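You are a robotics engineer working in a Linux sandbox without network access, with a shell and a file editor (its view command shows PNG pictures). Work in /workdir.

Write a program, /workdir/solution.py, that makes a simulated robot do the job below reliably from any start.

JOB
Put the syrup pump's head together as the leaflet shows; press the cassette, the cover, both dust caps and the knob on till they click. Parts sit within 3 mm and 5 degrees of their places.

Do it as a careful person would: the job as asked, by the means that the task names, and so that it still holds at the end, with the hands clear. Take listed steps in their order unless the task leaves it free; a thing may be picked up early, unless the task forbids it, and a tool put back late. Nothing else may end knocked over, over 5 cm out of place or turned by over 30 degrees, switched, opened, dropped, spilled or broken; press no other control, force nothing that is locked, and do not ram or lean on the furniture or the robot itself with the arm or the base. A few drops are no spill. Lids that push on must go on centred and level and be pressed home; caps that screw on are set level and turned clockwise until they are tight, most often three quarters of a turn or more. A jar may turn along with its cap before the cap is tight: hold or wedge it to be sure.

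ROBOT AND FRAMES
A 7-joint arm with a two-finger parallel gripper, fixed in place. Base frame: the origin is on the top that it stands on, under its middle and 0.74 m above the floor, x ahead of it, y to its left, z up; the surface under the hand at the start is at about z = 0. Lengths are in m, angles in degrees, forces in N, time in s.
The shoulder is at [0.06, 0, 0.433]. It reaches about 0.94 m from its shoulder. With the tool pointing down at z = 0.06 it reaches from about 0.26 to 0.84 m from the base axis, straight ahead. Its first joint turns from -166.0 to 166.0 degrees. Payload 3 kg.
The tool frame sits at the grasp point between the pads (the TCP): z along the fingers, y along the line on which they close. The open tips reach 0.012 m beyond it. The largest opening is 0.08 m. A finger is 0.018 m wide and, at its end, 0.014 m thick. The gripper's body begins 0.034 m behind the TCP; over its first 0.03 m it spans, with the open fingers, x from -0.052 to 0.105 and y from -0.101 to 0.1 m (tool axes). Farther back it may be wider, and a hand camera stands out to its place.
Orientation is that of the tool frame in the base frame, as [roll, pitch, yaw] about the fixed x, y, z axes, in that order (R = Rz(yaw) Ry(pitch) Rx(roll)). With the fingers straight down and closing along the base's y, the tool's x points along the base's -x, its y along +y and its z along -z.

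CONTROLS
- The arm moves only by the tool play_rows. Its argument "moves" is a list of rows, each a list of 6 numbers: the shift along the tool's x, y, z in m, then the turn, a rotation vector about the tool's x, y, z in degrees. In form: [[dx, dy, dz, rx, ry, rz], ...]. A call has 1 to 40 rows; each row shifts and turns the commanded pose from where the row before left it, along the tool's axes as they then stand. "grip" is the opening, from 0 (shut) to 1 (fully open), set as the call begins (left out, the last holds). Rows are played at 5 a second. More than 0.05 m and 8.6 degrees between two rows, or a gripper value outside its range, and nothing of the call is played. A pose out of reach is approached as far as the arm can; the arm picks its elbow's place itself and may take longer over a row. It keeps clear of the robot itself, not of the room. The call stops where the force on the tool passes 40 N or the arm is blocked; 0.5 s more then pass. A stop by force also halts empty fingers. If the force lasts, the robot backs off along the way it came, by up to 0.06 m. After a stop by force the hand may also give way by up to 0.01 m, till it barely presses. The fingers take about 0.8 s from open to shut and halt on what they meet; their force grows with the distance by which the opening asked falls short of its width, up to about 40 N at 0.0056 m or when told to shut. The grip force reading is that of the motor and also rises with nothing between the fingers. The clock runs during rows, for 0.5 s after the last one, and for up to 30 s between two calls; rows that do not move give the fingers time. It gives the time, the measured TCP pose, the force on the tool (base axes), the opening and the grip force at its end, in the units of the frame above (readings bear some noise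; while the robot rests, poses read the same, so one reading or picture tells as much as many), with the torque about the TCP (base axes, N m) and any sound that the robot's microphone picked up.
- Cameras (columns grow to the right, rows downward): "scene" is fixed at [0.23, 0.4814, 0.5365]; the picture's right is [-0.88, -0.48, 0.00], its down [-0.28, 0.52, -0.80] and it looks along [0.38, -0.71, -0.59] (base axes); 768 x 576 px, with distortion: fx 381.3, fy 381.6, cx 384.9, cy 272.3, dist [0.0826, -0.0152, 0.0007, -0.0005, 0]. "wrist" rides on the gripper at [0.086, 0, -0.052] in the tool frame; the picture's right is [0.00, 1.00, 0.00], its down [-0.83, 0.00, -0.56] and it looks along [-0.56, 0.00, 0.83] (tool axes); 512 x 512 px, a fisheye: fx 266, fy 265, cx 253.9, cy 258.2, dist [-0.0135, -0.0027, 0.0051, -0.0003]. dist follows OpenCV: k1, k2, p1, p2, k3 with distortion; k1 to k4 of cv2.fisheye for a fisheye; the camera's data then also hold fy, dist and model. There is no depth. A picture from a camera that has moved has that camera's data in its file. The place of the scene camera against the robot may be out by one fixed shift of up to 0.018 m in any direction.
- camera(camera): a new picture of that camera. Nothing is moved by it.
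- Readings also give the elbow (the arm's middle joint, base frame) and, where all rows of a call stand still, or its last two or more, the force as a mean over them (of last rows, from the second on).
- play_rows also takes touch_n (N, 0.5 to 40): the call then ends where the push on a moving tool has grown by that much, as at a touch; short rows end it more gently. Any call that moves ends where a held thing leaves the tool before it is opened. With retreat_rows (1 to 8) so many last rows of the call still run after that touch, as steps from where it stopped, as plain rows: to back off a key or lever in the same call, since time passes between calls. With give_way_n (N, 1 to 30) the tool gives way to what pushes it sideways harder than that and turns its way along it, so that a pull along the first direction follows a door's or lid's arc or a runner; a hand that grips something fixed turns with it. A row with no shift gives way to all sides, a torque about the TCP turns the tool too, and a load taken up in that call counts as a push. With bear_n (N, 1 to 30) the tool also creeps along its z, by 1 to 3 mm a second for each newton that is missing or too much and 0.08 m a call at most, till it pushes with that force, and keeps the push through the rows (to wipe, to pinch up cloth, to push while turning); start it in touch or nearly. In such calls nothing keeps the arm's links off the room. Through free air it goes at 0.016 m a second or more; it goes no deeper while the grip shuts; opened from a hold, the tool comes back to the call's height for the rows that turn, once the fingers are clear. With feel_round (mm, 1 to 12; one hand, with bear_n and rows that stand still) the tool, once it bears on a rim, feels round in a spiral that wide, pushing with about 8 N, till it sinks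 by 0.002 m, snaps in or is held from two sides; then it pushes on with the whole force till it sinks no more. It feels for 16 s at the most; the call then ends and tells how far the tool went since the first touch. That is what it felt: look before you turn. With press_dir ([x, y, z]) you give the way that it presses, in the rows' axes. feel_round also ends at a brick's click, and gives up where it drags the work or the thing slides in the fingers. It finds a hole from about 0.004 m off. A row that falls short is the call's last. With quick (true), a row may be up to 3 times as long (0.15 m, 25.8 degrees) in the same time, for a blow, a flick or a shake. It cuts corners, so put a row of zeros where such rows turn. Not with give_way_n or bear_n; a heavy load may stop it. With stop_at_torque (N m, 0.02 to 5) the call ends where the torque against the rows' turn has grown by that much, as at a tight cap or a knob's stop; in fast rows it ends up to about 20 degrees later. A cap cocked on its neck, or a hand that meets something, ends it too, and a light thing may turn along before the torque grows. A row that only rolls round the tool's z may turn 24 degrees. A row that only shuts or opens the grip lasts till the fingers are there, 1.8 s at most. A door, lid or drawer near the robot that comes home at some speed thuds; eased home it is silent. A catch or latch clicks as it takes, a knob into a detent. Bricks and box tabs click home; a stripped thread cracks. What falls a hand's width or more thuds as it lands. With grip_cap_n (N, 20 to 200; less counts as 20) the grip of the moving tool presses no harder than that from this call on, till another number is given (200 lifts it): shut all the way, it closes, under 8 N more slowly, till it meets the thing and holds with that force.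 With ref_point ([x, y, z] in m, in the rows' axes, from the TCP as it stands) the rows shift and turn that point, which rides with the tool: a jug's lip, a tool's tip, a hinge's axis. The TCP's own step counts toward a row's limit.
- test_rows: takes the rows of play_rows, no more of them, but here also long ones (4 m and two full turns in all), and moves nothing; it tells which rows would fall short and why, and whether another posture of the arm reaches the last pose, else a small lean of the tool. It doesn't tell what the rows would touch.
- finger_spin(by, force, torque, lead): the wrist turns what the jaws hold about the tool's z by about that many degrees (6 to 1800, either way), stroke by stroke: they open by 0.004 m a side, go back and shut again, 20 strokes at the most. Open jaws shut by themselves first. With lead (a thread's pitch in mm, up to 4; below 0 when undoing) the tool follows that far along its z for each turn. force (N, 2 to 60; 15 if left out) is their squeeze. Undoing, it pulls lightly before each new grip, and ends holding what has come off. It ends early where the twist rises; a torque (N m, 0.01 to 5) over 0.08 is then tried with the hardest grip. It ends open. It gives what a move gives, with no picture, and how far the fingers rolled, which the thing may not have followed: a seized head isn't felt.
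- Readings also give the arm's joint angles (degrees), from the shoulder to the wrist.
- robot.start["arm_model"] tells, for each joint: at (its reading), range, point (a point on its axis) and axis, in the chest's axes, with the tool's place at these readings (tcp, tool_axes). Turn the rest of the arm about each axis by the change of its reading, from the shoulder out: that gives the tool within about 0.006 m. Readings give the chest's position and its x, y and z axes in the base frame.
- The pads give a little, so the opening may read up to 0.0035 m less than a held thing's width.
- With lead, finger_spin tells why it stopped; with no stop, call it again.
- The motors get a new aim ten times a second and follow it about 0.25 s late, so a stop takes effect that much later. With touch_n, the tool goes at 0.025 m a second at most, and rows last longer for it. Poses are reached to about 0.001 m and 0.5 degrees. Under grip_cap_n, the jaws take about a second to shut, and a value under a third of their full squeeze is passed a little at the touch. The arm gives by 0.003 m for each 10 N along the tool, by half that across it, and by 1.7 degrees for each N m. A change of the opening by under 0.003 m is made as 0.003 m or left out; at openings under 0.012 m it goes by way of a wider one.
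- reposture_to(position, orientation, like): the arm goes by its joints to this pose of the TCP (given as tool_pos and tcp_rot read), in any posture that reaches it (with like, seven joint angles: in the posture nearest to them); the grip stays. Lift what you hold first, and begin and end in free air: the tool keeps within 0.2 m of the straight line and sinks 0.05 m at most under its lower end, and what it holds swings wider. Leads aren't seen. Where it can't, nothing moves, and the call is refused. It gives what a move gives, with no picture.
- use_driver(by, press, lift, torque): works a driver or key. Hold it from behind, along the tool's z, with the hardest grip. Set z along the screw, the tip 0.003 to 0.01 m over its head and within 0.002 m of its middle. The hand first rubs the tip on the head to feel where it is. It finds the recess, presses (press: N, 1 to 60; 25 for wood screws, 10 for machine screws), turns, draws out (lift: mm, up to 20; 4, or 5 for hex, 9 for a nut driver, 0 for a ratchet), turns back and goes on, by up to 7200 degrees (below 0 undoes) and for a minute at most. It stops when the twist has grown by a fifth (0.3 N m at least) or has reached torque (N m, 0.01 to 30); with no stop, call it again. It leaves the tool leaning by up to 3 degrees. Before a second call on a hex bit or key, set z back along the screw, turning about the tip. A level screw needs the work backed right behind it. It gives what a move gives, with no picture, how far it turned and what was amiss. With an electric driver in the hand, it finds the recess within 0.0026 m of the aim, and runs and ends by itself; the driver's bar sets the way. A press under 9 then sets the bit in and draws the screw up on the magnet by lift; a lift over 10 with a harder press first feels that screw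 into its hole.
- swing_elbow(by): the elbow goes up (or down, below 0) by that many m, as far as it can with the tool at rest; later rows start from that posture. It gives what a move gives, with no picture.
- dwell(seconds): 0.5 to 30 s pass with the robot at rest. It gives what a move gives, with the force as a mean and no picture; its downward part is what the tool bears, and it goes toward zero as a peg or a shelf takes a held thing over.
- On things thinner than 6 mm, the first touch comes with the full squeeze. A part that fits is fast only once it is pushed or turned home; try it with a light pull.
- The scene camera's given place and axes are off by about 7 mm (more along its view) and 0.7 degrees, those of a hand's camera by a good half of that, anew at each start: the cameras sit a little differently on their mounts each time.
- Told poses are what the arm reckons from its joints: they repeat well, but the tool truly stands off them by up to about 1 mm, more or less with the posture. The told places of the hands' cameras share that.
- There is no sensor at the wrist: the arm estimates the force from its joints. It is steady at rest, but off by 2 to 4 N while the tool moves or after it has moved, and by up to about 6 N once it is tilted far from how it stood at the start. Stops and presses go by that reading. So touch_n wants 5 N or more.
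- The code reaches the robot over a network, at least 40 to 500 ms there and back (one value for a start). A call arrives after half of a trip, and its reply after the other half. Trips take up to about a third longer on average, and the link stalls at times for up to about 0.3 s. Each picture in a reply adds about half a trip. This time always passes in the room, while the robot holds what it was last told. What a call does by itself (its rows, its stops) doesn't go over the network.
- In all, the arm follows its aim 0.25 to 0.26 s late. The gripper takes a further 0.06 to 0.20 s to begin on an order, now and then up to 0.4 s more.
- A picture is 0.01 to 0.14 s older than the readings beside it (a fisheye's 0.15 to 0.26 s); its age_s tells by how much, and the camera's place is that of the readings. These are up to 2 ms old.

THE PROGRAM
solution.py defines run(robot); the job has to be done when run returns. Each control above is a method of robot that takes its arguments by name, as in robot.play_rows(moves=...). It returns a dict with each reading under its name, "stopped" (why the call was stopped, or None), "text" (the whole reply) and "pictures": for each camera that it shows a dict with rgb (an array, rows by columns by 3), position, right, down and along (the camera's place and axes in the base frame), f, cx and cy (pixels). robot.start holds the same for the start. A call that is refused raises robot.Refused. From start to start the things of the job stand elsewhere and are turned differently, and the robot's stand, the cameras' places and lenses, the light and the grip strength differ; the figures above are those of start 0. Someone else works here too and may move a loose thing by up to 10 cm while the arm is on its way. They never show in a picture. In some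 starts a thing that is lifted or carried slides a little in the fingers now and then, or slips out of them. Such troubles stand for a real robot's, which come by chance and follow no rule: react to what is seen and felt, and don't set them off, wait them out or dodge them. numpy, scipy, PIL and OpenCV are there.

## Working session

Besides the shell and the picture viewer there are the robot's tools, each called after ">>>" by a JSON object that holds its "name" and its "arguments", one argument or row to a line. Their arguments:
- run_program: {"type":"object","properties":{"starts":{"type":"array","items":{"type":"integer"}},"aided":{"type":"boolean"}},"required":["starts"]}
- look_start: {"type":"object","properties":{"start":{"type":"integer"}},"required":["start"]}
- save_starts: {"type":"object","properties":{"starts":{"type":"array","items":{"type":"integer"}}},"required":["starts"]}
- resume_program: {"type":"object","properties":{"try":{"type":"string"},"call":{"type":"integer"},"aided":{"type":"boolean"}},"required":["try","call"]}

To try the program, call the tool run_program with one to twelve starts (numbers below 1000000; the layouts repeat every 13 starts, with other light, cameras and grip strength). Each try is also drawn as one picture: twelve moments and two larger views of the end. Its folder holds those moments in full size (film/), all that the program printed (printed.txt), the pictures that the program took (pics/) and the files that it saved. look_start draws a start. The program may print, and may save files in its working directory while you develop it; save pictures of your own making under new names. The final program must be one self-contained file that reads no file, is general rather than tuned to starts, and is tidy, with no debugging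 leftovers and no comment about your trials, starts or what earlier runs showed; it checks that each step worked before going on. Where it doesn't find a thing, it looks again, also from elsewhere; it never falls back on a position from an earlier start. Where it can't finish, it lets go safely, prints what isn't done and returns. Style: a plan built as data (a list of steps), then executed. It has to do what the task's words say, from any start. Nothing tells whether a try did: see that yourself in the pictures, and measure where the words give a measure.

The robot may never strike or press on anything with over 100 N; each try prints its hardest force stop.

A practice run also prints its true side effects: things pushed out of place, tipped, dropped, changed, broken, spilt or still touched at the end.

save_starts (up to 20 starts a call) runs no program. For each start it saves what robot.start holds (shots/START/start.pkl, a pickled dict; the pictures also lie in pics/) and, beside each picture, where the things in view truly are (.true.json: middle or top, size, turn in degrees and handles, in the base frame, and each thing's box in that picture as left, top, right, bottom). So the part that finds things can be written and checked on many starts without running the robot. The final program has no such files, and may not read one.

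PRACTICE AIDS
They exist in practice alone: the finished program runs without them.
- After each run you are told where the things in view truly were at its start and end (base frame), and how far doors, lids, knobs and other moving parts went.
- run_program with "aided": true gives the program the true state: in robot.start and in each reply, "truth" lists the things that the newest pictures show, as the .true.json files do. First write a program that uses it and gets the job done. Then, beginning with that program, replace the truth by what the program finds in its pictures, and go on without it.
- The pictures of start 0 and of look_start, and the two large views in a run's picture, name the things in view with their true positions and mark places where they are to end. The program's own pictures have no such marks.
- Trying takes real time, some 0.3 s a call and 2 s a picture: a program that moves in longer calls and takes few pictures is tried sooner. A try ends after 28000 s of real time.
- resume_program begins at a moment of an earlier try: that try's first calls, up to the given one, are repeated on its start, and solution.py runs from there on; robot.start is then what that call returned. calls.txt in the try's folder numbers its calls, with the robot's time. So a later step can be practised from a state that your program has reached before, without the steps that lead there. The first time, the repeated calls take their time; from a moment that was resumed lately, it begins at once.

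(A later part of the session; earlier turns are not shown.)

```bash
cd /workdir/dev; cat v_arm.py v_bench.py
```

```text
# ---------------------------------------------------------------- the arm

DOWN = frame(turn=(0, 180, 0))
STILL = [0.0] * 6
TIP = 12.1                      # how far the fingertips reach beyond the TCP
EYE = (80, 0, -50)              # about where the camera sits on the tool
FOLDED, STRETCHED = 222, 700    # the wrist's least and greatest distance from the shoulder
COLUMN, PORCH = 95, 330         # the hand's least distance from the first axis, and one at which it turns freely
LEANS = (-25, 45)               # how far the tool can lean with its tips on the mat
LEAST_BEND = 45                 # the least angle between the tool and the line from the shoulder to the wrist


def pointing_down(pos, heading, lean=0.0):
    """The tool at a place, with its camera toward the compass angle `heading` and tipped up by `lean`."""
    return flat(*pos, heading - 180) @ DOWN @ frame(turn=(0, lean, 0))


def heading_of(pose):
    """The compass angle toward which the tool's camera stands."""
    return yaw_of(pose @ DOWN) + 180


@lru_cache(maxsize=64)
def hand_shape(opening):
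    """Fingers, body and camera in the tool's frame."""
    shape = Shape()
    for side in (-1, 1):
        shape.box(-9.2, 9.2, *sorted([side * opening / 2, side * (opening / 2 + 14)]), -7, TIP - 1)
        shape.box(-10.5, 10.5, *sorted([side * (opening / 2 + 2), side * (opening / 2 + 26)]), -40, -7)
    return shape.box(-35, 35, -105, 105, -200, -35).box(-54, -35, -23, 23, -200, -43)


CAMERA_BODY = Shape().box(35, 70, -10, 10, -200, -62).box(68, 98, -17, 17, -100, -36).box(98, 109, -17, 17, -100, -47)


class Chain:
    """The arm's joints, as the robot's own model gives them."""

    def __init__(self, start):
        model, chest = start["arm_model"], np.array(start["chest position"])
        self.at, self.axes = np.array(model["at"]), np.array(model["axis"])
        self.low, self.high = (np.array(model["range"]) + (1, -1)).T
        self.points = 1000 * (chest + model["point"])
        self.tool = frame(1000 * (chest + model["tcp"]))
        self.tool[:3, :3] = np.transpose(model["tool_axes"])

    def tool_at(self, joints):
        move = np.eye(4)
        for point, axis, change in zip(self.points, self.axes, joints - self.at):
            move = move @ frame(point, axis * change) @ frame(-point)
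        return move @ self.tool

    def joints_for(self, pose, near):
        """The joint angles for a pose that twist the elbow and the wrist much as `near` does; None if out of reach."""
        def miss(joints):
            tool = self.tool_at(joints)
            return np.r_[tool[:3, 3] - pose[:3, 3], turn_of(tool @ inv(pose)), 0.02 * (joints - near)[[2, 4]]]

        best = least_squares(miss, np.clip(near, self.low + 1, self.high - 1), bounds=(self.low, self.high),
                             method="dogbox", max_nfev=60)
        return best.x if norm(best.fun[:6]) < 0.5 else None


def twist_of(joints):
    """How far the elbow and the wrist are turned out of the arm's own plane."""
    return np.abs(joints[[2, 4]]).max()


def at_ease(pose, joints):
    """Whether the tool is upright and the joints so far from their ends that rows will keep the arm in its plane."""
    roomy = joints[3] < 163 and joints[5] > 5 and -185 < joints[6] < 95
    return roomy and tilt_of(pose @ DOWN) < 3 and twist_of(joints) < 25


class Arm:
    """Moves and pictures in the base frame. It keeps the commanded pose, `aim`, which the rows start from."""

    def __init__(self, robot):
        self.robot, self.chain = robot, Chain(robot.start)
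        self.shoulder, self.roll_range = self.chain.points[0], (self.chain.low[6], self.chain.high[6])
        self.mount_error, self.told_offset, self.clicked, self.refusals = np.eye(4), np.zeros(3), False, []
        self.note(robot.start)

    def note(self, reply, aim=None):
        self.pose = frame(1000 * np.array(reply["tool_pos"]))
        self.pose[:3, :3] = Rotation.from_euler("xyz", reply["tcp_rot"], degrees=True).as_matrix()
        self.opening, self.force = 1000 * reply["opening"], np.array(reply["force"], float)
        self.joints = np.array(reply["joint angles"], float)
        self.stopped = reply["stopped"] or ("the arm can't get there" if "out of reach" in reply["text"] else None)
        self.aim = self.pose if aim is None or self.stopped else aim
        self.listen(reply)

    def listen(self, reply):
        self.clicked |= bool(re.search("heard.*(snap|click)", reply["text"]))
        return reply

    def play(self, rows, **options):
        """Plays rows, in as many calls as it takes; says whether they ran to their end."""
        for first in range(0, len(rows), 40):
            batch, aim = rows[first:first + 40], self.aim
            for row in batch:
                aim = aim @ frame(1000 * np.array(row[:3]), row[3:])
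            self.note(self.robot.play_rows(moves=batch, **options), aim)
            if self.stopped:
                return False
        return True

    def rows_through(self, poses, pace, spin_pace):
        rows, at = [], self.aim
        for pose in poses:
            shift, spin = pose[:3, 3] - at[:3, 3], turn_of(inv(at) @ pose)
            count = int(np.ceil(max(norm(shift) / pace, norm(spin) / spin_pace, 0.01)))
            for _ in range(count):
                move = frame(at[:3, :3].T @ shift / count, spin / count)
                rows.append([float(v) for v in (*move[:3, 3] / 1000, *spin / count)])
                at = at @ move
        return rows

    def go(self, *poses, pace=25.0, rest=2, **options):
        """Goes straight from pose to pose, by `pace` mm a row at the most; a pose given twice is a pause."""
        return self.play(self.rows_through(poses, pace, 8) + [STILL] * rest, **options)

    def reaches(self, *poses):
        """Whether the robot finds that it can go through these poses."""
        return "would fall short" not in self.robot.test_rows(moves=self.rows_through(poses, 400, 60))

    def allowing(self, goal):
        """Where to aim for a goal nearby, given how far the arm now stands off its aim."""
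        return shifted(goal, self.aim[:3, 3] - self.pose[:3, 3])

    def settle(self, goal):
        """Comes down to the goal again and again, aiming off by the last error, till the joints stop close to it."""
        aim = self.allowing(goal)
        for _ in range(5):
            self.go(raised(aim, 6), aim, pace=6)
            error, twist = self.pose[:3, 3] - goal[:3, 3], turn_of(self.pose @ inv(goal))
            if self.stopped or norm(error) > 4:
                raise Setback(self.stopped or "something is in the way above the seat")
            if norm(error[:2]) < 0.3 and norm(twist) < 0.4:
                return
            aim = turned(shifted(aim, -0.7 * error), -0.6 * twist)

    def bear_down(self, unloaded, most, done):
        """Pushes straight down, harder and harder, till `done()` or that many newtons; then takes the load off."""
        for _ in range(25):
            load = self.force - unloaded
            if done() or load[2] > most:
                break
            sideways = np.clip(load[:2] / 10, -0.6, 0.6)
            if not self.go(shifted(self.aim, (*sideways, -1.5))):
                break
        self.go(shifted(self.aim, self.pose[:3, 3] - self.aim[:3, 3]))
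        return done()

    def posture(self, pose):
        """The least twisted joint angles for a pose; None if there are no good ones."""
        joints = self.chain.joints_for(pose, np.array([self.outward(pose), 25, 0, 140, 0, 15, self.roll(pose)]))
        good = joints is not None and max(twist_of(joints), abs(joints[0] - self.outward(pose))) < 72
        return joints if good else None

    def swing(self, pose, joints):
        """Goes to the pose by the joints; says whether the robot agreed to."""
        angles = Rotation.from_matrix(pose[:3, :3]).as_euler("xyz", degrees=True)
        try:
            self.note(self.robot.reposture_to(position=(pose[:3, 3] / 1000).tolist(), orientation=angles.tolist(),
                                              like=joints.tolist()))
        except self.robot.Refused:
            print('  refused', pz(pose @ DOWN), joints, str(sys.exc_info()[1])[:200])  #D
            self.refusals.append(np.r_[self.joints, joints])
            return False
        print('  swung', joints.round(), 'OTHER' * bool(np.abs(joints - self.joints).max() > 15))  #D
        return True

    def was_refused(self, start, end):
        """Whether the robot has refused to go between much the same joint angles."""
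        return any(norm(np.r_[start, end] - refusal) < 12 for refusal in self.refusals)

    def grip(self, width):
        if abs(width - self.opening) > 1:
            self.play([STILL] * 5, grip=float(np.clip(width / 80, 0, 1)))

    def view(self, camera="wrist"):
        view = View(self.listen(self.robot.camera(camera=camera))["pictures"][camera])
        if camera == "wrist":
            view.tool, view.occluders = self.pose, [(hand_shape(self.opening), self.pose)]
            view.pose = shifted(view.told, -self.told_offset) @ self.mount_error
        return view

    def outward(self, pose):
        """The compass angle from the shoulder to the pose."""
        return np.degrees(np.arctan2(*(pose[:2, 3] - self.shoulder[:2])[::-1]))

    def strain(self, pose):
        """How far the pose is too near for the elbow and the wrist (below 0), or too far for the arm's length."""
        back, out = -pose[:3, 2], toward(self.outward(pose))
        out = out - back * (out @ back)
        wrist = pose[:3, 3] + 207 * back - 88 * out / norm(out) - self.shoulder
        bend = np.degrees(np.arccos(-back @ wrist / norm(wrist)))
        return min(0, norm(wrist) - FOLDED, bend - LEAST_BEND) + max(0, norm(wrist) - STRETCHED)

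    def column_gap(self, pose):
        """How far the hand is from the robot's first axis."""
        points = np.vstack([hand_shape(0).hull, CAMERA_BODY.hull])
        points = apply(pose, points[points[:, 2] > -60]) - self.shoulder
        return np.linalg.norm(points[:, :2], axis=1).min()

    def side_lean(self, pose):
        """How far the tool leans out of the arm's plane."""
        return abs(np.degrees(np.arcsin(pose[:3, 2] @ toward(self.outward(pose) + 90))))

    def eased(self, pose):
        """The pose, leaning as far as the arm needs to get there."""
        axis = toward(self.outward(pose) - 90 * np.sign(self.strain(pose)))
        for _ in range(45):
            if not self.strain(pose):
                break
            pose = turned(pose, axis)
        return pose

    def roll(self, pose):
        """The last joint's angle at this pose, with the arm in its plane."""
        middle = np.mean(self.roll_range)
        return middle + wrap(self.outward(pose) + 180 - heading_of(pose) - middle)

    def can_face(self, pose):
        return self.roll_range[0] + 8 < self.roll(pose) < self.roll_range[1] - 8


# ---------------------------------------------------------------- what lies where

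TILE = 30.0
SURE = 1.5      # a sighting of this quality needs no second look


@dataclass(eq=False)
class Part:
    kind: Kind
    pose: np.ndarray
    quality: float = 1.0

    @property
    def middle(self):
        return self.pose @ frame(self.kind.height / 2 * UP)

    @property
    def shape(self):
        if self.tumbled:
            return self.kind.toppled
        return self.kind.leaning if self.kind.leaning and not self.upright else self.kind.shape

    @property
    def rest(self):
        """Of the tilts at which its kind can rest, the nearest."""
        return 90 * round(tilt_of(self.pose) / 90) if self.kind.toppled else 0

    @property
    def tumbled(self):
        return self.rest > 0

    @property
    def lying(self):
        return self.rest == 90

    @property
    def upright(self):
        return tilt_of(self.pose) < 2

    @property
    def course(self):
        """The compass angle of its axis."""
        return np.degrees(np.arctan2(self.pose[1, 2], self.pose[0, 2]))

    def gripped(self, tool):
        """Its pose once the fingers have shut on it: one that lies is turned square to them."""
        turn = wrap(heading_of(tool) - self.course, 90) * self.lying
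        return turned(self.middle, turn * UP) @ inv(self.middle) @ self.pose

    def overlaps(self, other):
        return apart(self.middle, other.middle) < 0.8 * (min(self.kind.radius, 35) + min(other.kind.radius, 35))


def covered(part, tiles):
    return any(norm(tile[:2] - part.middle[:2, 3]) < 0.75 * TILE for tile in tiles)


def biggest_patch(mask, points):
    """The points of the mask's largest connected patch, and the middle, sizes and yaw of a rectangle round them."""
    count, labels, stats, _ = cv2.connectedComponentsWithStats(mask.astype(np.uint8))
    if count < 2:
        return None
    patch = points[labels == 1 + stats[1:, cv2.CC_STAT_AREA].argmax()]
    middle, sizes, yaw = cv2.minAreaRect(patch[:, :2].astype(np.float32))
    return np.array(middle), np.array(sorted(sizes, reverse=True)), yaw + 90 * (sizes[0] < sizes[1])


def ground_grid(centre, half, step):
    points = square_of_shifts(half, step) + (*centre, MAT_TOP)
    return points.reshape(round(len(points) ** 0.5), -1, 3)


def find_mat(view, least):
    """The green mat's pose, if the view shows at least that share of its length and width."""
    points = ground_grid((300, 0), 900, 4)
    green = (view.colour_at(points) == GREEN).astype(np.uint8)
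    patch = biggest_patch(cv2.morphologyEx(green, cv2.MORPH_OPEN, np.ones((3, 3))), points)
    if patch and np.all(patch[1] > 2 * least * MAT_HALF) and np.all(patch[1] < 2.5 * MAT_HALF):
        return flat(*patch[0], MAT_TOP, patch[2])
    return None


def find_case(view, mat):
    """The middle and the long axis of the drive's top: it is the largest thing on the mat."""
    points = ground_grid(mat[:2, 3], 400, 4)
    on_mat = np.all(np.abs(apply(inv(mat), points)[..., :2]) < MAT_HALF - 8, axis=2)
    solid = on_mat & view.sees(points.reshape(-1, 3)).reshape(on_mat.shape) & (view.colour_at(points) != GREEN)
    solid = cv2.morphologyEx(solid.astype(np.uint8), cv2.MORPH_CLOSE, np.ones((3, 3)))
    patch = biggest_patch(cv2.morphologyEx(solid, cv2.MORPH_OPEN, np.ones((13, 13))), points)
    if patch is None:
        return None
    middle = mix(view.eye[:2], patch[0], (view.eye[2] - DRIVE_TOP) / (view.eye[2] - MAT_TOP))
    outline = Shape().rectangle(*np.outer(DRIVE_HALF, (-1, 1)).ravel(), -1)
    case = search(view, outline, flat(*middle, DRIVE_TOP, patch[2]), disc_of_shifts(75, 3), 3, range(0, 180, 2))[1]
    score, case = search(view, outline, case, disc_of_shifts(6, 2), 2, range(-2, 3))
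    print('  case', round(score, 2), pz(case))  #D
    return case if score > 0.35 else None


def read_drive(view, guesses, others=()):
    """The drive's pose by its print, near one of the guesses, and how well the picture agrees with it."""
    poses = [fit([view], DRIVE.shape, home_in(view, DRIVE.shape, raised(guess, rise), 20, 3, 2, others),
                 (5, 5, 5, 0.7, 0.7, 3), others) for guess in guesses for rise in (0, -4, 4, -8, 8)]
    return max(((pose, agreement(view, DRIVE.shape, pose, others)) for pose in poses), key=lambda hit: hit[1])


def right_way_up(view, part):
    """The part's pose, turned end over end if need be: a dark hole in the end that shows marks the underside."""
    both = (part.pose, part.middle @ frame(turn=(0, 180, 0)) @ inv(part.middle) @ part.pose)
    if not part.kind.blind:
        return max(both, key=lambda pose: apply(pose, (0, 0, 1e4)) @ (0.1, 0, 1))
    shown, hidden = sorted(both, key=lambda pose: apply(inv(pose), view.eye)[2])
    rings = np.array([[radius * toward(angle) for angle in range(0, 360, 15)] for radius in (1, 2.5, 6)])
    *hole, rim = view.sample(view.project(apply(shown, rings)), view.image).sum(2)
    part.dark = np.percentile(hole, 25) / np.percentile(rim, 30)  #D
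    print('  mouth', round(part.dark, 2), apply(inv(shown), view.eye))  #D
    return shown if np.percentile(hole, 25) < 0.87 * np.percentile(rim, 30) else hidden


class Bench:
    """The mat, the drive, the parts that are on it (by step, in their base's frame) and the loose ones.

    `views` are the pictures since a part was last taken, and `duds` the sightings that a closer look didn't bear out.
    The kinds in `fallen` may lie any way up.
    """

    def __init__(self):
        self.mat = self.drive = None
        self.built, self.loose, self.views, self.duds, self.fallen = {}, [], [], [], set()
        self.leaflet = leaflet_room()

    def pose_of(self, kind):
        if kind is DRIVE:
            return self.drive
        return next(self.pose_of(step.base) @ seat for step, seat in self.built.items() if step.kind is kind)

    def set_pose(self, kind, pose):
        if kind is DRIVE:
            self.drive = pose
        for step in self.built:
            if step.kind is kind:
                self.built[step] = inv(self.pose_of(step.base)) @ pose

    def seat(self, step):
        return self.pose_of(step.base) @ frame(step.seat)

    def assembly(self):
        return [(DRIVE.shape, self.drive)] + [(step.kind.shape, self.pose_of(step.base) @ seat)
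                                              for step, seat in self.built.items()]

    def model_of(self, kind):
        """A built part's shape together with the round parts on it, and the rest of the assembly."""
        riders = [step for step in self.built if step.base is kind and not step.kind.period]
        merged = [kind.shape] + [step.kind.shape for step in riders]
        return (kind.shape.carrying([(step.kind.shape, step.seat) for step in riders]),
                [thing for thing in self.assembly() if thing[0] not in merged])

    def things(self, but=None):
        return self.assembly() + [(part.kind.shape, part.pose) for part in self.loose if part is not but]

    def obstacles(self, but=None):
        """Points on all that the hand has to keep clear of."""
        if self.drive is None:
            return np.zeros((0, 3))
        points = np.vstack([apply(pose, shape.hull) for shape, pose in [(self.leaflet, self.mat), *self.things(but)]])
        return points[points[:, 2] > MAT_TOP + 2]

    def screens(self, point, eye):
        """Whether the drive's case stands between the point and the eye."""
        return self.drive is not None and CASE.hides(apply(inv(self.drive), [point]), apply(inv(self.drive), eye))[0]

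    def support(self, point):
        """The height of the surface under a point."""
        if np.all(np.abs(apply(inv(self.drive), point) - DRIVE_MIDDLE)[:2] < DRIVE_HALF):
            return DRIVE_TOP
        return MAT_TOP if np.all(np.abs(apply(inv(self.mat), point))[:2] < MAT_HALF) else 0.0

    def free_spots(self, radius):
        """Places on the mat for a part, those first that leave the hand most room."""
        spots = square_of_shifts(MAT_HALF[0], 20)
        spots = apply(self.mat, spots[np.all(np.abs(spots[:, :2]) < MAT_HALF - radius - 25, axis=1)])
        points = self.obstacles()
        room = np.linalg.norm(spots[:, None, :2] - points[:, :2], axis=2) - radius - np.minimum(points[:, 2], 75)
        ease = np.minimum(room.min(1), 35) - np.abs(np.linalg.norm(spots[:, :2], axis=1) - 560) / 8
        return spots[np.argsort(-ease)]

    def spot(self, view, kind, tiles, tilt):
        """What looks like a loose part of this kind, at this tilt, on these tiles."""
        shape, period = kind.toppled if tilt else kind.shape, 360 if tilt == 90 else kind.period
        step = np.degrees(2 * kind.grain / kind.radius) if period else 0
        sectors = np.array_split(np.arange(0, period, step) if period else [0], 8 if tilt == 90 else 1)
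        others, shifts, found = self.assembly(), square_of_shifts(TILE / 2, kind.grain), []
        guesses = [flat(*tile[:2], self.support(tile) + height, yaw_of(self.drive)) @ kind.resting(tilt)
                   for tile, height in product(tiles, kind.stands_at)]
        hits = [search(view, shape, guess, shifts, kind.grain, yaws, tinted=True)
                for guess, yaws in product(guesses, sectors)]
        hits += [search(view, shape, part.pose, square_of_shifts(3, kind.grain), kind.grain)
                 for part in self.known(kind) if covered(part, tiles) and part.rest == tilt]
        for score, guess in sorted(hits, key=lambda hit: -hit[0])[:10 + 4 * len(sectors)]:
            if score < 0.28:
                break
            pose = home_in(view, shape, guess, 1.5 * kind.grain, step / 2, 0.3, others)
            pose = self.right_way_round([view], kind, pose, others)
            quality = likeness(view, shape, pose, others)
            if quality > 0.65:
                found.append(Part(kind, pose, quality + score - self.doubt(Part(kind, pose))))
                found[-1].dbg = (score, quality)  #D
        return [part for part in found if part.quality > 0.9]

    def doubt(self, part):
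        alike = [dud for dud in self.duds if dud.kind is part.kind and abs(dud.middle[2, 3] - part.middle[2, 3]) < 3]
        return 0.25 * sum(map(part.overlaps, alike))

    def spot_askew(self, kind):
        """Looks for a fallen part that leans or lies on something, wherever two views agree on its colour.

        For a grey one it only looks round the place where it last seemed to be.
        """
        shape, colour, views, others = kind.leaning or kind.shape, kind.shape.tints[0], self.views, self.things()
        if kind not in self.fallen or self.known(kind) or len(views) < 2:
            return
        points = apply(self.mat, np.mgrid[-380:380:3, -200:200:3, 0:140:3].reshape(3, -1).T)
        if colour == PLAIN:
            duds = [dud.middle[:3, 3] for dud in self.duds if dud.kind is kind]
            points = points[np.linalg.norm(points - duds[-1], axis=1) < 15] if duds else points[:0]
        points = points[sum(view.colour_at(points) == colour for view in views) > 1]
        shown = np.array([(view.colour_at(points) == colour) & view.sees(points, others) for view in views])
        votes, found = shown.sum(0), []
        while votes.max(initial=0) > 1 and len(found) < 8:
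            peak = votes.argmax()
            near = np.linalg.norm(points - points[peak], axis=1) < kind.radius + 15
            best = sorted(compress(views, shown[:, peak]), key=lambda view: norm(view.eye - points[peak]))[:3]
            patch = points[near & (votes >= 0.7 * votes[peak])]
            score, guess = breed(best, shape, patch, 180 if kind.toppled else 70)
            pose = fit(best, shape, guess, (3, 3, 3, 5, 5, 5), others)
            pose = self.right_way_round(best, kind, pose, others)
            quality = np.mean([likeness(view, shape, pose, others) for view in best])
            print('  askew', points[peak].round(), votes[peak], len(patch), round(score, 2), round(quality, 2), pz(pose))  #D
            plausible = quality > 0.6 and shape.lowest(pose) > -5
            found.append(Part(kind, pose, plausible * (quality + score - 0.4 - self.doubt(Part(kind, pose)))))
            votes[near] = 0
        self.loose += [part for part in sorted(found, key=lambda part: -part.quality)[:1] if part.quality > 0.9]

    def right_way_round(self, views, kind, pose, others):
        """Of the turns at which a part looks much the same, the one that the pictures favour, or else the drive's."""
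        def merit(option):
            shown = np.mean([agreement(view, kind.shape, option, others) for view in views]) if kind.keyed else 0
            return shown + 0.012 * (abs(wrap(yaw_of(option) - yaw_of(self.drive))) < 45)

        return max((pose @ flat(yaw=yaw) for yaw in np.arange(0, 360, kind.period or 360)), key=merit)

    def update(self, view, kinds, around, radius, astray=False):
        """Puts what the view shows on the mat round a point in place of what was known there.

        With `astray` it also looks on the drive and beside the mat, but not where the leaflet's drawings would show.
        """
        self.views = [older for older in self.views if norm(older.eye - view.eye) > 25] + [view]
        tiles = disc_of_shifts(radius, TILE) + (*around[:2], 0)
        tiles[:, 2] = [self.support(tile) + 10 for tile in tiles]
        places = apply(inv(self.mat), tiles)[:, :2]
        beyond = (np.abs(places) - MAT_HALF).max(1)
        wanted = (beyond < 130) & (places[:, 1] < 165) if astray else (beyond < 0) & (tiles[:, 2] < DRIVE_TOP)
        tiles = tiles[wanted & view.sees(tiles, self.assembly()[:1])]
        rests = [(kind, tilt) for kind, tilt in product(set(kinds), (0, 90, 180))
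                 if not tilt or kind.toppled and kind in self.fallen]
        seen, found = [part for kind, tilt in rests for part in self.spot(view, kind, tiles, tilt)], []
        for part in sorted(seen, key=lambda part: -part.quality):
            top = raised(part.middle, part.kind.height / 2)[None, :3, 3]
            solids = self.assembly() + [(other.kind.shape, other.pose) for other in found]
            if not any(map(part.overlaps, found)) and view.sees(top, solids)[0]:
                found.append(part)
        for part in self.loose:
            rim = part.middle[:3, 3] + disc_of_shifts(part.kind.radius, part.kind.radius)
            if not (covered(part, tiles) and view.sees(rim, self.assembly()).all() or any(map(part.overlaps, found))):
                found.append(part)
        self.loose = []
        for part in sorted(found, key=lambda part: -part.quality):
            if part.quality > SURE or len(self.known(part.kind)) < kinds.count(part.kind):
                self.loose.append(part)

    def forget(self, part):
        """Drops a sighting that has proved wrong, and gives the setback for it."""
        self.loose = [other for other in self.loose if other is not part]
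        self.duds.append(part)
        self.spot_askew(part.kind)
        return Setback(f"the {part.kind.name} is not where it was")

    def remove(self, part):
        self.loose.remove(part)
        self.views = []

    def known(self, kind):
        return [part for part in self.loose if part.kind is kind]
```

```bash
cd /workdir/dev; cat v_parts.py; grep -h "  held" ../runs/0[2-4]*/log.txt | awk '{print $(NF-1)}' | sort -n | uniq -c | head -40
```

```text
# ---------------------------------------------------------------- the pump's parts

MAT_HALF, MAT_TOP = np.array([330.0, 150.0]), 10.0
DRIVE_HALF, DRIVE_MIDDLE, DRIVE_TOP = np.array([100.0, 70.0]), np.array([23.0, -11.5, 0.0]), 72.3
SPINDLE = (92.0, -48.0)
PIN = 14.14
CORNERS = ((1, 1), (-1, 1), (-1, -1), (1, -1))
PORT_X, PORT_Y = 31.0, -51.0
CASE = Shape().box(-77, 123, -81.5, 58.5, MAT_TOP - DRIVE_TOP, -0.5)


def drive_shape():
    """Its frame lies on the top at the shaft, x toward the display and y toward the back."""
    shape = copy.deepcopy(CASE).rectangle(72.1, 112.2, 18.15, 40.05, 0).ring(0, 0, 0.2, 11.1)
    shape.oval(87.8, 29.3, 3.45, 5.7, 2.3).oval(103.65, 29.3, 3.45, 5.7, 2.3).oval(23.4, -69.9, 3.1, 3.2, 1.4)
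    for angle in range(-45, 226, 30):
        shape.line((*SPINDLE, 0) + 15.7 * toward(angle), (*SPINDLE, 0) + 18.3 * toward(angle), 0.8)
    for x in (-36.2, -32.2, -25.8, 29.2, 34.2, 39):
        shape.line((x, -73, 0), (x, -67.5, 0), 1.5)
    shape.line((37, -67, 0), (42, -67, 0), 1.4).line((-30.3, -68.5, 0), (-27.1, -71.5, 0), 1.5)
    shape.cylinder(-55, 0, 3, 0, 44).cylinder(55, 0, 4, 0, 44).cylinder(*SPINDLE, 3, 0, 12)
    return shape.box(-3.5, 3.5, -3.5, 3.5, 0, 30)


def rotor_shape():
    shape = Shape(shows=0.82).ring(0, 0, 4.3, 28, count=100).ring(0, 0, 0, 28, count=60)
    shape.rectangle(-3.7, 3.7, -3.7, 3.7, 34).flank(0, 0, 7.4, 14, 30)
    for sx, sy in CORNERS:
        shape.flank(sx * PIN, sy * PIN, 2.4, 16, 26).ring(sx * PIN, sy * PIN, 27, 2.45, count=20)
        shape.cylinder(sx * PIN, sy * PIN, 2.4, 4, 27).cylinder(sx * PIN, sy * PIN, 1.7, 27, 29)
    return shape.cylinder(0, 0, 7.4, 4, 33.8).cylinder(0, 0, 28, 0, 4.3).tint(BLUE, 0, 0, 4.3, 22, 8)


def roller_shape():
    shape = Shape(0.7).ring(0, 0, 18, 7.95).ring(0, 0, 18, 2.65).ring(0, 0, 1, 8).flank(0, 0, 7.9, 1, 17)
    return shape.cylinder(0, 0, 7.95, 1, 18).cylinder(0, 0, 7, 0, 1).tint(PLAIN, 0, 0, 18, 5.3)


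def star_shape():
    """The arm at +x +y is the pointed one."""
    shape = Shape(0.8).ring(0, 0, 4, 8.3).ring(PIN, PIN, 4, 7.5, 50, 135)
    shape.line((19.4, 8.8, 4), (23.2, 13.6, 4)).line((23.2, 14.2, 4), (19.2, 19.8, 4))
    for k, (sx, sy) in enumerate(CORNERS):
        if k:
            shape.ring(sx * PIN, sy * PIN, 4, 7.5, 90 * k - 45, 90 * k + 135)
        shape.line((sx * 3.7, sy * 14.3, 4), (sx * 8.8, sy * 19.4, 4))
        shape.line((sx * 14.3, sy * 3.7, 4), (sx * 19.4, sy * 8.8, 4))
        shape.ring(sx * PIN, sy * PIN, 4, 2.85).cylinder(sx * PIN, sy * PIN, 7.5, 0, 4)
    return shape.cylinder(0, 0, 14.5, 0, 4).tint(PLAIN, 0, 0, 4, 11.5, 8)


def cassette_shape():
    """Its frame lies under the middle between the ears; the red port is at -x."""
    shape = Shape(1.5).ring(0, 0, 38, 43.9, 0, 180).ring(0, 0, 38, 34, 0, 180)
    shape.line((-22, -60, 38), (22, -60, 38)).line((-30, -41, 38), (30, -41, 38))
    for side, bore, colour in ((-1, 3.05, RED), (1, 4.05, YELLOW)):
        shape.line((side * 43.9, -10, 38), (side * 43.9, -55, 38)).line((side * 34, 0, 38), (side * 34, -40, 38))
        shape.ring(side * 55, 0, 38, 8.7, -10 - 90 * side, 190 - 90 * side).ring(side * 55, 0, 38, bore, count=20)
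        shape.ring(side * PORT_X, PORT_Y, 38.4, 8.95, count=48).tint(colour, side * PORT_X, PORT_Y, 38.4, 6.3, 6)
        shape.cylinder(side * PORT_X, PORT_Y, 3.5, 38, 50).cylinder(side * 55, 0, 8.7, 0, 38)
        shape.box(side * 39 - 4.9, side * 39 + 4.9, -60, 0, 0, 38)
    for angle in range(6, 180, 12):
        shape.cylinder(*39 * toward(angle)[:2], 4.9, 0, 38)
    return shape.box(-43.9, 43.9, -60, -41, 0, 38).tint(PLAIN, 0, -50.5, 38, 6, 2)


def cover_shape():
    """Only its blue grip shows well."""
    shape = Shape(0.8, shows=0.88).ring(0, 0, 26, 10.1).ring(0, 0, 14, 10.7).flank(0, 0, 10.7, 15, 25)
    shape.cylinder(0, 0, 10.1, 25, 26).cylinder(0, 0, 10.7, 14, 25).cylinder(0, 0, 42, 0, 9.6)
    return shape.tint(BLUE, 0, 0, 26, 6.5).tint(BLUE, 0, 0, 17, 6.5)


def leaning_cover_shape():
    """It takes the faint rim to tell how far it leans."""
    return cover_shape().ring(0, 0, 9.6, 42, count=130)


def cap_shape(colour):
    shape = Shape(0.7).ring(0, 0, 16, 7.2).ring(0, 0, 0, 7.2).flank(0, 0, 7.2, 1, 15)
    return shape.cylinder(0, 0, 7.2, 0, 16).tint(colour, 0, 0, 16, 3.5).tint(colour, 0, 0, 5, 2)


def knob_shape():
    """Its sides mirror the room, so only its top face counts."""
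    shape = Shape(0.7).ring(0, 0, 18.3, 10.55).tint(PLAIN, 0, 0, 18.3, 6)
    return shape.cylinder(0, 0, 10.55, 0, 18.3).cylinder(0, 0, 12, 0, 3)


def toppled_knob_shape():
    """On its side, with -x up, its ends mirror the mat and only part of its outline shows."""
    shape = Shape(0.7, shows=0.8).ring(0, 0, 18.3, 10.55).ring(0, 0, 0, 12).ring(0, 0, 2.8, 12).ring(0, 0, 0, 3.7)
    shape.flank(0, 0, 10.9, 4, 17).tint(PLAIN, -9, 0, 7, 2).tint(PLAIN, -9, 0, 14, 2)
    return shape.cylinder(0, 0, 10.55, 0, 18.3).cylinder(0, 0, 12, 0, 2.8)


def leaflet_room():
    """The room behind the mat, in the mat's frame, where the leaflet leans back on its stand."""
    shape = Shape()
    for k in range(6):
        shape.box(-60, 560, 186 + 17 * k, 195 + 17 * k, 0, 45 * k + 35)
    return shape


@dataclass(frozen=True, eq=False)
class Hold:
    """A way to take a part: the TCP's place on it, its width there, and the headings of the hand's camera.

    The fingers come down wider apart than that by `spare`. A hold that isn't `firm` only serves to move the part.
    """
    point: tuple
    width: float
    headings: tuple = tuple(range(0, 360, 15))
    cost: float = 0.0
    spare: float = 10.0
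    firm: bool = True


@dataclass(frozen=True, eq=False)
class Kind:
    """A sort of part. After a turn by `period` it looks much the same; a round one has 0.

    One that can topple has a shape for that, and one may have a shape for when it leans on something.
    A `blind` one has a hole in its underside only.
    """
    name: str
    shape: Shape
    radius: float
    holds: tuple = ()
    period: float = 0.0
    keyed: bool = False
    stands_at: tuple = (0,)
    landmark: tuple = (0, 0, 0)
    toppled: Shape = None
    leaning: Shape = None
    blind: bool = False

    @property
    def height(self):
        return self.shape.hull[:, 2].max()

    @property
    def grain(self):
        return max(1.1, self.radius / 22)

    def resting(self, tilt):
        """Its pose on a level surface, at this tilt."""
        pose = frame(turn=(0, tilt, 0))
        return raised(pose, -self.shape.lowest(pose))


SQUARE = (0, 90, 180, 270)
DRIVE = Kind("drive", drive_shape(), 120, period=360, landmark=(55, -15, 0))
ROTOR = Kind("rotor", rotor_shape(), 28, (Hold((0, 0, 28), 14.8, SQUARE),), period=90)
ROLLER = Kind("roller", roller_shape(), 8, (Hold((0, 0, 16), 15.7),), toppled=roller_shape())
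STAR = Kind("star plate", star_shape(), 27, (Hold((0, 0, 11.5), 36, SQUARE),), period=90, keyed=True, stands_at=(9, 0))
CASSETTE_HOLDS = (Hold((0, -50.5, 35), 19, (0, 180)),
                  *(Hold((x, -24, 38), 10, (90, 270), cost=3) for x in (-39, 39)),
                  *(Hold((x, 0, 32), 17.4, (0, 180), cost=6, firm=False) for x in (-61, 61)))
CASSETTE = Kind("cassette", cassette_shape(), 60, CASSETTE_HOLDS, period=360, keyed=True, landmark=(0, -25, 38))
COVER = Kind("cover", cover_shape(), 11, (Hold((0, 0, 26), 21.4),), leaning=leaning_cover_shape())
RED_CAP = Kind("red cap", cap_shape(RED), 7, (Hold((0, 0, 16), 14),), toppled=cap_shape(RED), blind=True)
YELLOW_CAP = Kind("yellow cap", cap_shape(YELLOW), 7, (Hold((0, 0, 16), 14),), toppled=cap_shape(YELLOW), blind=True)
KNOB = Kind("knob", knob_shape(), 12, (Hold((0, 0, 17), 22.5),), toppled=toppled_knob_shape(), blind=True)


# ---------------------------------------------------------------- the plan

@dataclass(frozen=True, eq=False)
class Step:
    """One part goes onto `base`, at `seat` in that one's frame, sliding on by `depth`.

    `facing` is the heading, in the same frame, from which the hand's camera sees the seat best.
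    `press` is where the fingertips then push till the part clicks.
    """
    title: str
    kind: Kind
    base: Kind
    seat: tuple
    depth: float
    facing: float
    press: Hold = None


ON_CAP = Hold((0, 0, 17.2), 0)
PLAN = [
    Step("rotor onto the shaft", ROTOR, DRIVE, (0, 0, 1.5), 28, 180),
    Step("first roller onto its pin", ROLLER, ROTOR, (PIN, PIN, 5), 24, 45),
    Step("second roller onto its pin", ROLLER, ROTOR, (-PIN, PIN, 5), 24, 135),
    Step("third roller onto its pin", ROLLER, ROTOR, (-PIN, -PIN, 5), 24, 225),
    Step("fourth roller onto its pin", ROLLER, ROTOR, (PIN, -PIN, 5), 24, 315),
    Step("star plate over the pins", STAR, ROTOR, (0, 0, 23), 11, 180),
    Step("cassette onto the posts", CASSETTE, DRIVE, (0, 0, 0), 44, 180, Hold((0, 0, 38), 66, (90, 270))),
    Step("cover onto the cassette", COVER, CASSETTE, (0, 0, 31.7), 6.5, 270, Hold((0, 0, 26), 0)),
    Step("red cap onto the red port", RED_CAP, CASSETTE, (-PORT_X, PORT_Y, 38.4), 12, 225, ON_CAP),
    Step("yellow cap onto the yellow port", YELLOW_CAP, CASSETTE, (PORT_X, PORT_Y, 38.4), 12, 315, ON_CAP),
    Step("knob onto the spindle", KNOB, DRIVE, (*SPINDLE, 0.3), 12, 0, Hold((0, 0, 18.3), 0)),
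]
      1 0.08
      2 0.52
      1 0.56
      1 0.63
      2 0.66
      1 0.67
      1 0.68
      1 0.69
      3 0.71
      6 0.72
      2 0.73
      6 0.75
      1 0.76
      3 0.77
      4 0.78
      1 0.79
      2 0.8
      3 0.81
      9 0.82
      5 0.83
      5 0.84
      5 0.85
     12 0.86
     15 0.87
     10 0.88
     13 0.89
      6 0.9
     14 0.91
     12 0.92
     13 0.93
     11 0.94
     14 0.95
     10 0.96
     10 0.97
     10 0.98
      6 0.99
     11 1.0
      1 1.02
      1 1.05
      1 1.06
```

```bash
cd /workdir/dev; cat lib.py | head -80; ls ../runs | tail -8; ls ../runs/040*/ ; grep -n "held\|\[" ../runs/040*/log.txt | sed -n 1,10p; ls ../shots | head -50
```

```text
"""offline: the program's code in one namespace plus loaders"""
import pickle,glob,os,sys
_src=''.join(open(f'/workdir/dev/{n}.py').read() for n in open('/workdir/dev/order.txt').read().split())
VERBOSE=True
exec(compile(_src,'solution','exec'))
np.set_printoptions(precision=2,suppress=True,linewidth=170)
def pz(P): return f"({P[0,3]:.2f} {P[1,3]:.2f} {P[2,3]:.2f} yaw {yaw_of(P):.2f} tilt {tilt_of(P):.2f})"
def load1(f,corr=None,off=None):
    d=pickle.load(open(f,'rb')); v=View(d['pic']); v.name=f.split('/')[-1]; r=d['reply']
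    v.truth=d['truth']; v.reply=r; v.opening=r['opening']*1000
    if v.fisheye:
        v.tool=frame(np.array(r['tool_pos'])*1000); v.tool[:3,:3]=Rotation.from_euler('xyz',r['tcp_rot'],degrees=True).as_matrix()
        v.occluders=[(hand_shape(v.opening),v.tool)]
        v.pose=shifted(v.told,-(d['off'] if off is None else off))@(d['corr'] if corr is None else corr)
    return v
class Run:
    def __init__(s,path): s.f={int(f.split('/')[-1][1:4]):f for f in glob.glob(path+'/v*.pkl')}; s.c={}
    def __getitem__(s,i):
        if i not in s.c: s.c[i]=load1(s.f[i])
        return s.c[i]
    def __len__(s): return len(s.f)
def overlay(v,items,size=400,name='',draw=True,pad=1.15,others=()):
    allp=[visible_edges(v,shape,pose,others)[1] for shape,pose in items]
    px=np.vstack(allp)
    if len(px)==0: return np.zeros((size,size,3),np.uint8)
    c=(px.min(0)+px.max(0))/2; w=(px.max(0)-px.min(0)).max()*pad+8; s=size/w
    M=np.array([[s,0,size/2-s*c[0]],[0,s,size/2-s*c[1]]])
    im=cv2.warpAffine(v.rgb,M,(size,size),flags=cv2.INTER_CUBIC); im=(255*(im/255.)**0.8).astype(np.uint8)
    if draw:
        for p in px@M[:,:2].T+M[:,2]: cv2.circle(im,(int(round(p[0]*8)),int(round(p[1]*8))),7,(255,0,255),-1,cv2.LINE_AA,3)
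    cv2.putText(im,name or v.name[:-4],(3,14),0,0.5,(255,255,0),1)
    return im
def mont(ims,fn='/workdir/m1.png',c=4):
    ims=list(ims)
    while len(ims)%c: ims.append(ims[0]*0)
    cv2.imwrite(fn,np.vstack([np.hstack(ims[k:k+c]) for k in range(0,len(ims),c)])[...,::-1])
KINDS={k.name:k for k in (ROTOR,ROLLER,STAR,CASSETTE,COVER,RED_CAP,YELLOW_CAP,KNOB)}
class FakeArm(Arm):
    def __init__(s): s.chain=Chain(pickle.load(open('/workdir/shots/0/start.pkl','rb'))); s.shoulder=np.array([60,0,433.]); s.roll_range=[-208,118]; s.opening=30; s.refusals=[]
def job_at(R,i):
    st=pickle.load(open(R.f[i],'rb'))['state']; j=Job.__new__(Job); j.arm=FakeArm(); b=j.bench=Bench()
    b.drive,b.mat=st['drive'],st['mat']; b.built={PLAN[k]:p for k,p in st['built'].items()}
    b.loose=[Part(KINDS[n],p,q) for n,p,q in st['loose']]
    j.part=st['part'] and Part(KINDS[st['part']],None); j.held=st['held']; j.arm.aim=j.arm.pose=R[i].tool; j.arm.opening=R[i].opening; j.arm.joints=np.array(R[i].reply['joint angles'])
    return j
def crop(v,p,size=200,half=17):
    c=v.project(np.array([p],float))[0]; w=2*half*v.focal[0]/norm(np.array(p)-v.eye); s=size/w
    M=np.array([[s,0,size/2-s*c[0]],[0,s,size/2-s*c[1]]])
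    im=cv2.warpAffine(v.rgb,M,(size,size),flags=cv2.INTER_CUBIC); im=(255*(im/255.)**0.75).astype(np.uint8)
    cv2.putText(im,v.name[:4],(3,14),0,0.5,(255,255,0),1); return im
def true_of(v,word,tilted=False):
    return next((t for t in v.truth if word in t['name'] and (t['tilt'] or not tilted)),None)
036_start118
036_start126
036_start128
036_start129
037_start129
038_start129
039_start129
040_start130
calls.txt
film
film.png
log.txt
pics
printed.txt
solution.py
v000_findingthe.pkl
v001_findingthe.pkl
v002_findingthe.pkl
v003_findingthe.pkl
v004_findingthe.pkl
v005_findingthe.pkl
v006_findingthe.pkl
v007_findingthe.pkl
v008_findingthe.pkl
v009_findingthe.pkl
v010_findingthe.pkl
v011_findingthe.pkl
v012_findingthe.pkl
v013_rotoronto.pkl
v014_rotoronto.pkl
v015_rotoronto.pkl
v016_rotoronto.pkl
v017_rotoronto.pkl
v018_rotoronto.pkl
v019_rotoronto.pkl
v020_rotoronto.pkl
v021_firstroller.pkl
v022_firstroller.pkl
v023_firstroller.pkl
v024_firstroller.pkl
v025_firstroller.pkl
v026_firstroller.pkl
v027_firstroller.pkl
v028_firstroller.pkl
v029_secondroller.pkl
v030_secondroller.pkl
v031_secondroller.pkl
v032_secondroller.pkl
v033_secondroller.pkl
v034_secondroller.pkl
v035_secondroller.pkl
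v036_secondroller.pkl
v037_thirdroller.pkl
v038_thirdroller.pkl
v039_thirdroller.pkl
v040_thirdroller.pkl
v041_thirdroller.pkl
v042_thirdroller.pkl
v043_thirdroller.pkl
v044_thirdroller.pkl
v045_fourthroller.pkl
v046_fourthroller.pkl
v047_fourthroller.pkl
v048_fourthroller.pkl
v049_fourthroller.pkl
v050_fourthroller.pkl
v051_fourthroller.pkl
v052_fourthroller.pkl
v053_starplate.pkl
v054_starplate.pkl
v055_starplate.pkl
v056_starplate.pkl
v057_starplate.pkl
v058_starplate.pkl
v059_starplate.pkl
v060_starplate.pkl
v061_starplate.pkl
v062_starplate.pkl
v063_starplate.pkl
v064_starplate.pkl
v065_starplate.pkl
v066_cassetteonto.pkl
v067_cassetteonto.pkl
v068_cassetteonto.pkl
v069_cassetteonto.pkl
v070_cassetteonto.pkl
v071_cassetteonto.pkl
v072_cassetteonto.pkl
v073_cassetteonto.pkl
v074_cassetteonto.pkl
v075_cassetteonto.pkl
v076_cassetteonto.pkl
v077_cassetteonto.pkl
v078_cassetteonto.pkl
v079_cassetteonto.pkl
v080_cassetteonto.pkl
v081_cassetteonto.pkl
v082_cassetteonto.pkl
v083_cassetteonto.pkl
v084_cassetteonto.pkl
v085_cassetteonto.pkl
v086_coveronto.pkl
v087_coveronto.pkl
v088_coveronto.pkl
v089_coveronto.pkl
v090_coveronto.pkl
v091_coveronto.pkl
v092_coveronto.pkl
v093_coveronto.pkl
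v094_coveronto.pkl
v095_coveronto.pkl
v096_redcap.pkl
v097_redcap.pkl
v098_redcap.pkl
v099_redcap.pkl
v100_redcap.pkl
v101_redcap.pkl
v102_redcap.pkl
v103_redcap.pkl
v104_yellowcap.pkl
v105_yellowcap.pkl
v106_yellowcap.pkl
v107_yellowcap.pkl
v108_yellowcap.pkl
v109_yellowcap.pkl
v110_yellowcap.pkl
v111_yellowcap.pkl
v112_yellowcap.pkl
v113_yellowcap.pkl
v114_yellowcap.pkl
v115_yellowcap.pkl
v116_yellowcap.pkl
v117_knobonto.pkl
v118_knobonto.pkl
v119_knobonto.pkl
v120_knobonto.pkl
v121_knobonto.pkl
v122_knobonto.pkl
v123_knobonto.pkl
v124_knobonto.pkl
v125_knobonto.pkl
v126_knobonto.pkl
1:   . t0.0 p[434.7 -55.8 352.6] e[0. 0. 0.] r[0. 0. 0.] F[0. 0. 0.] o80.1 J[-8, -23, 0, 155, 0, 48, -8]
4:   . t0.9 p[434.7 -56.  352.6] e[ 0.  -0.2  0. ] r[0. 0. 0.] F[0.  0.  0.1] o80.1 J[-8, -23, 0, 155, 0, 48, -8]
5:   . t5.4 p[442.    7.5 330.9] e[ 0.3 -0.5  0.9] r[0.  0.1 0.1] F[ 0.6 -0.2  1.2] o80.1 J[-19, -21, 21, 156, 10, 44, 84]
8:   . t9.9 p[ 463.4 -140.9  181.7] e[-0.6  0.4 -0.6] r[0.  0.1 0.1] F[ 1.2 -1.2  0.6] o80.1 J[-30, 11, 9, 151, -6, 18, 75]
12:   . t17.5 p[408.  -19.6 181.9] e[0. 0. 0.] r[0. 0. 0.] F[ 1.6 -0.6  0.9] o80.1 J[-17, 2, 13, 165, -2, 13, -181]
13:  swung [  -3.    2.    0.  165.    0.   13. -182.] 
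17:   . t20.8 p[492.3 -46.1 182.6] e[0. 0. 0.] r[0. 0. 0.] F[-0.1  0.  -0.5] o80.1 J[-6, 12, 0, 149, -1, 19, -94]
18:  swung [ -6.  12.  -0. 150.  -0.  19. -95.] 
22:   . t22.6 p[382.3   1.  162.7] e[0. 0. 0.] r[0. 0. 0.] F[ 1.8 -0.6  0.9] o80.1 J[-2, 5, 2, 169, -2, 7, -87]
23:  swung [  0.   5.   0. 169.   0.   7. -89.] 
0
1
10
11
12
13
14
15
16
17
18
19
2
20
21
22
23
24
25
26
27
28
29
3
30
31
32
4
5
6
7
8
9
```

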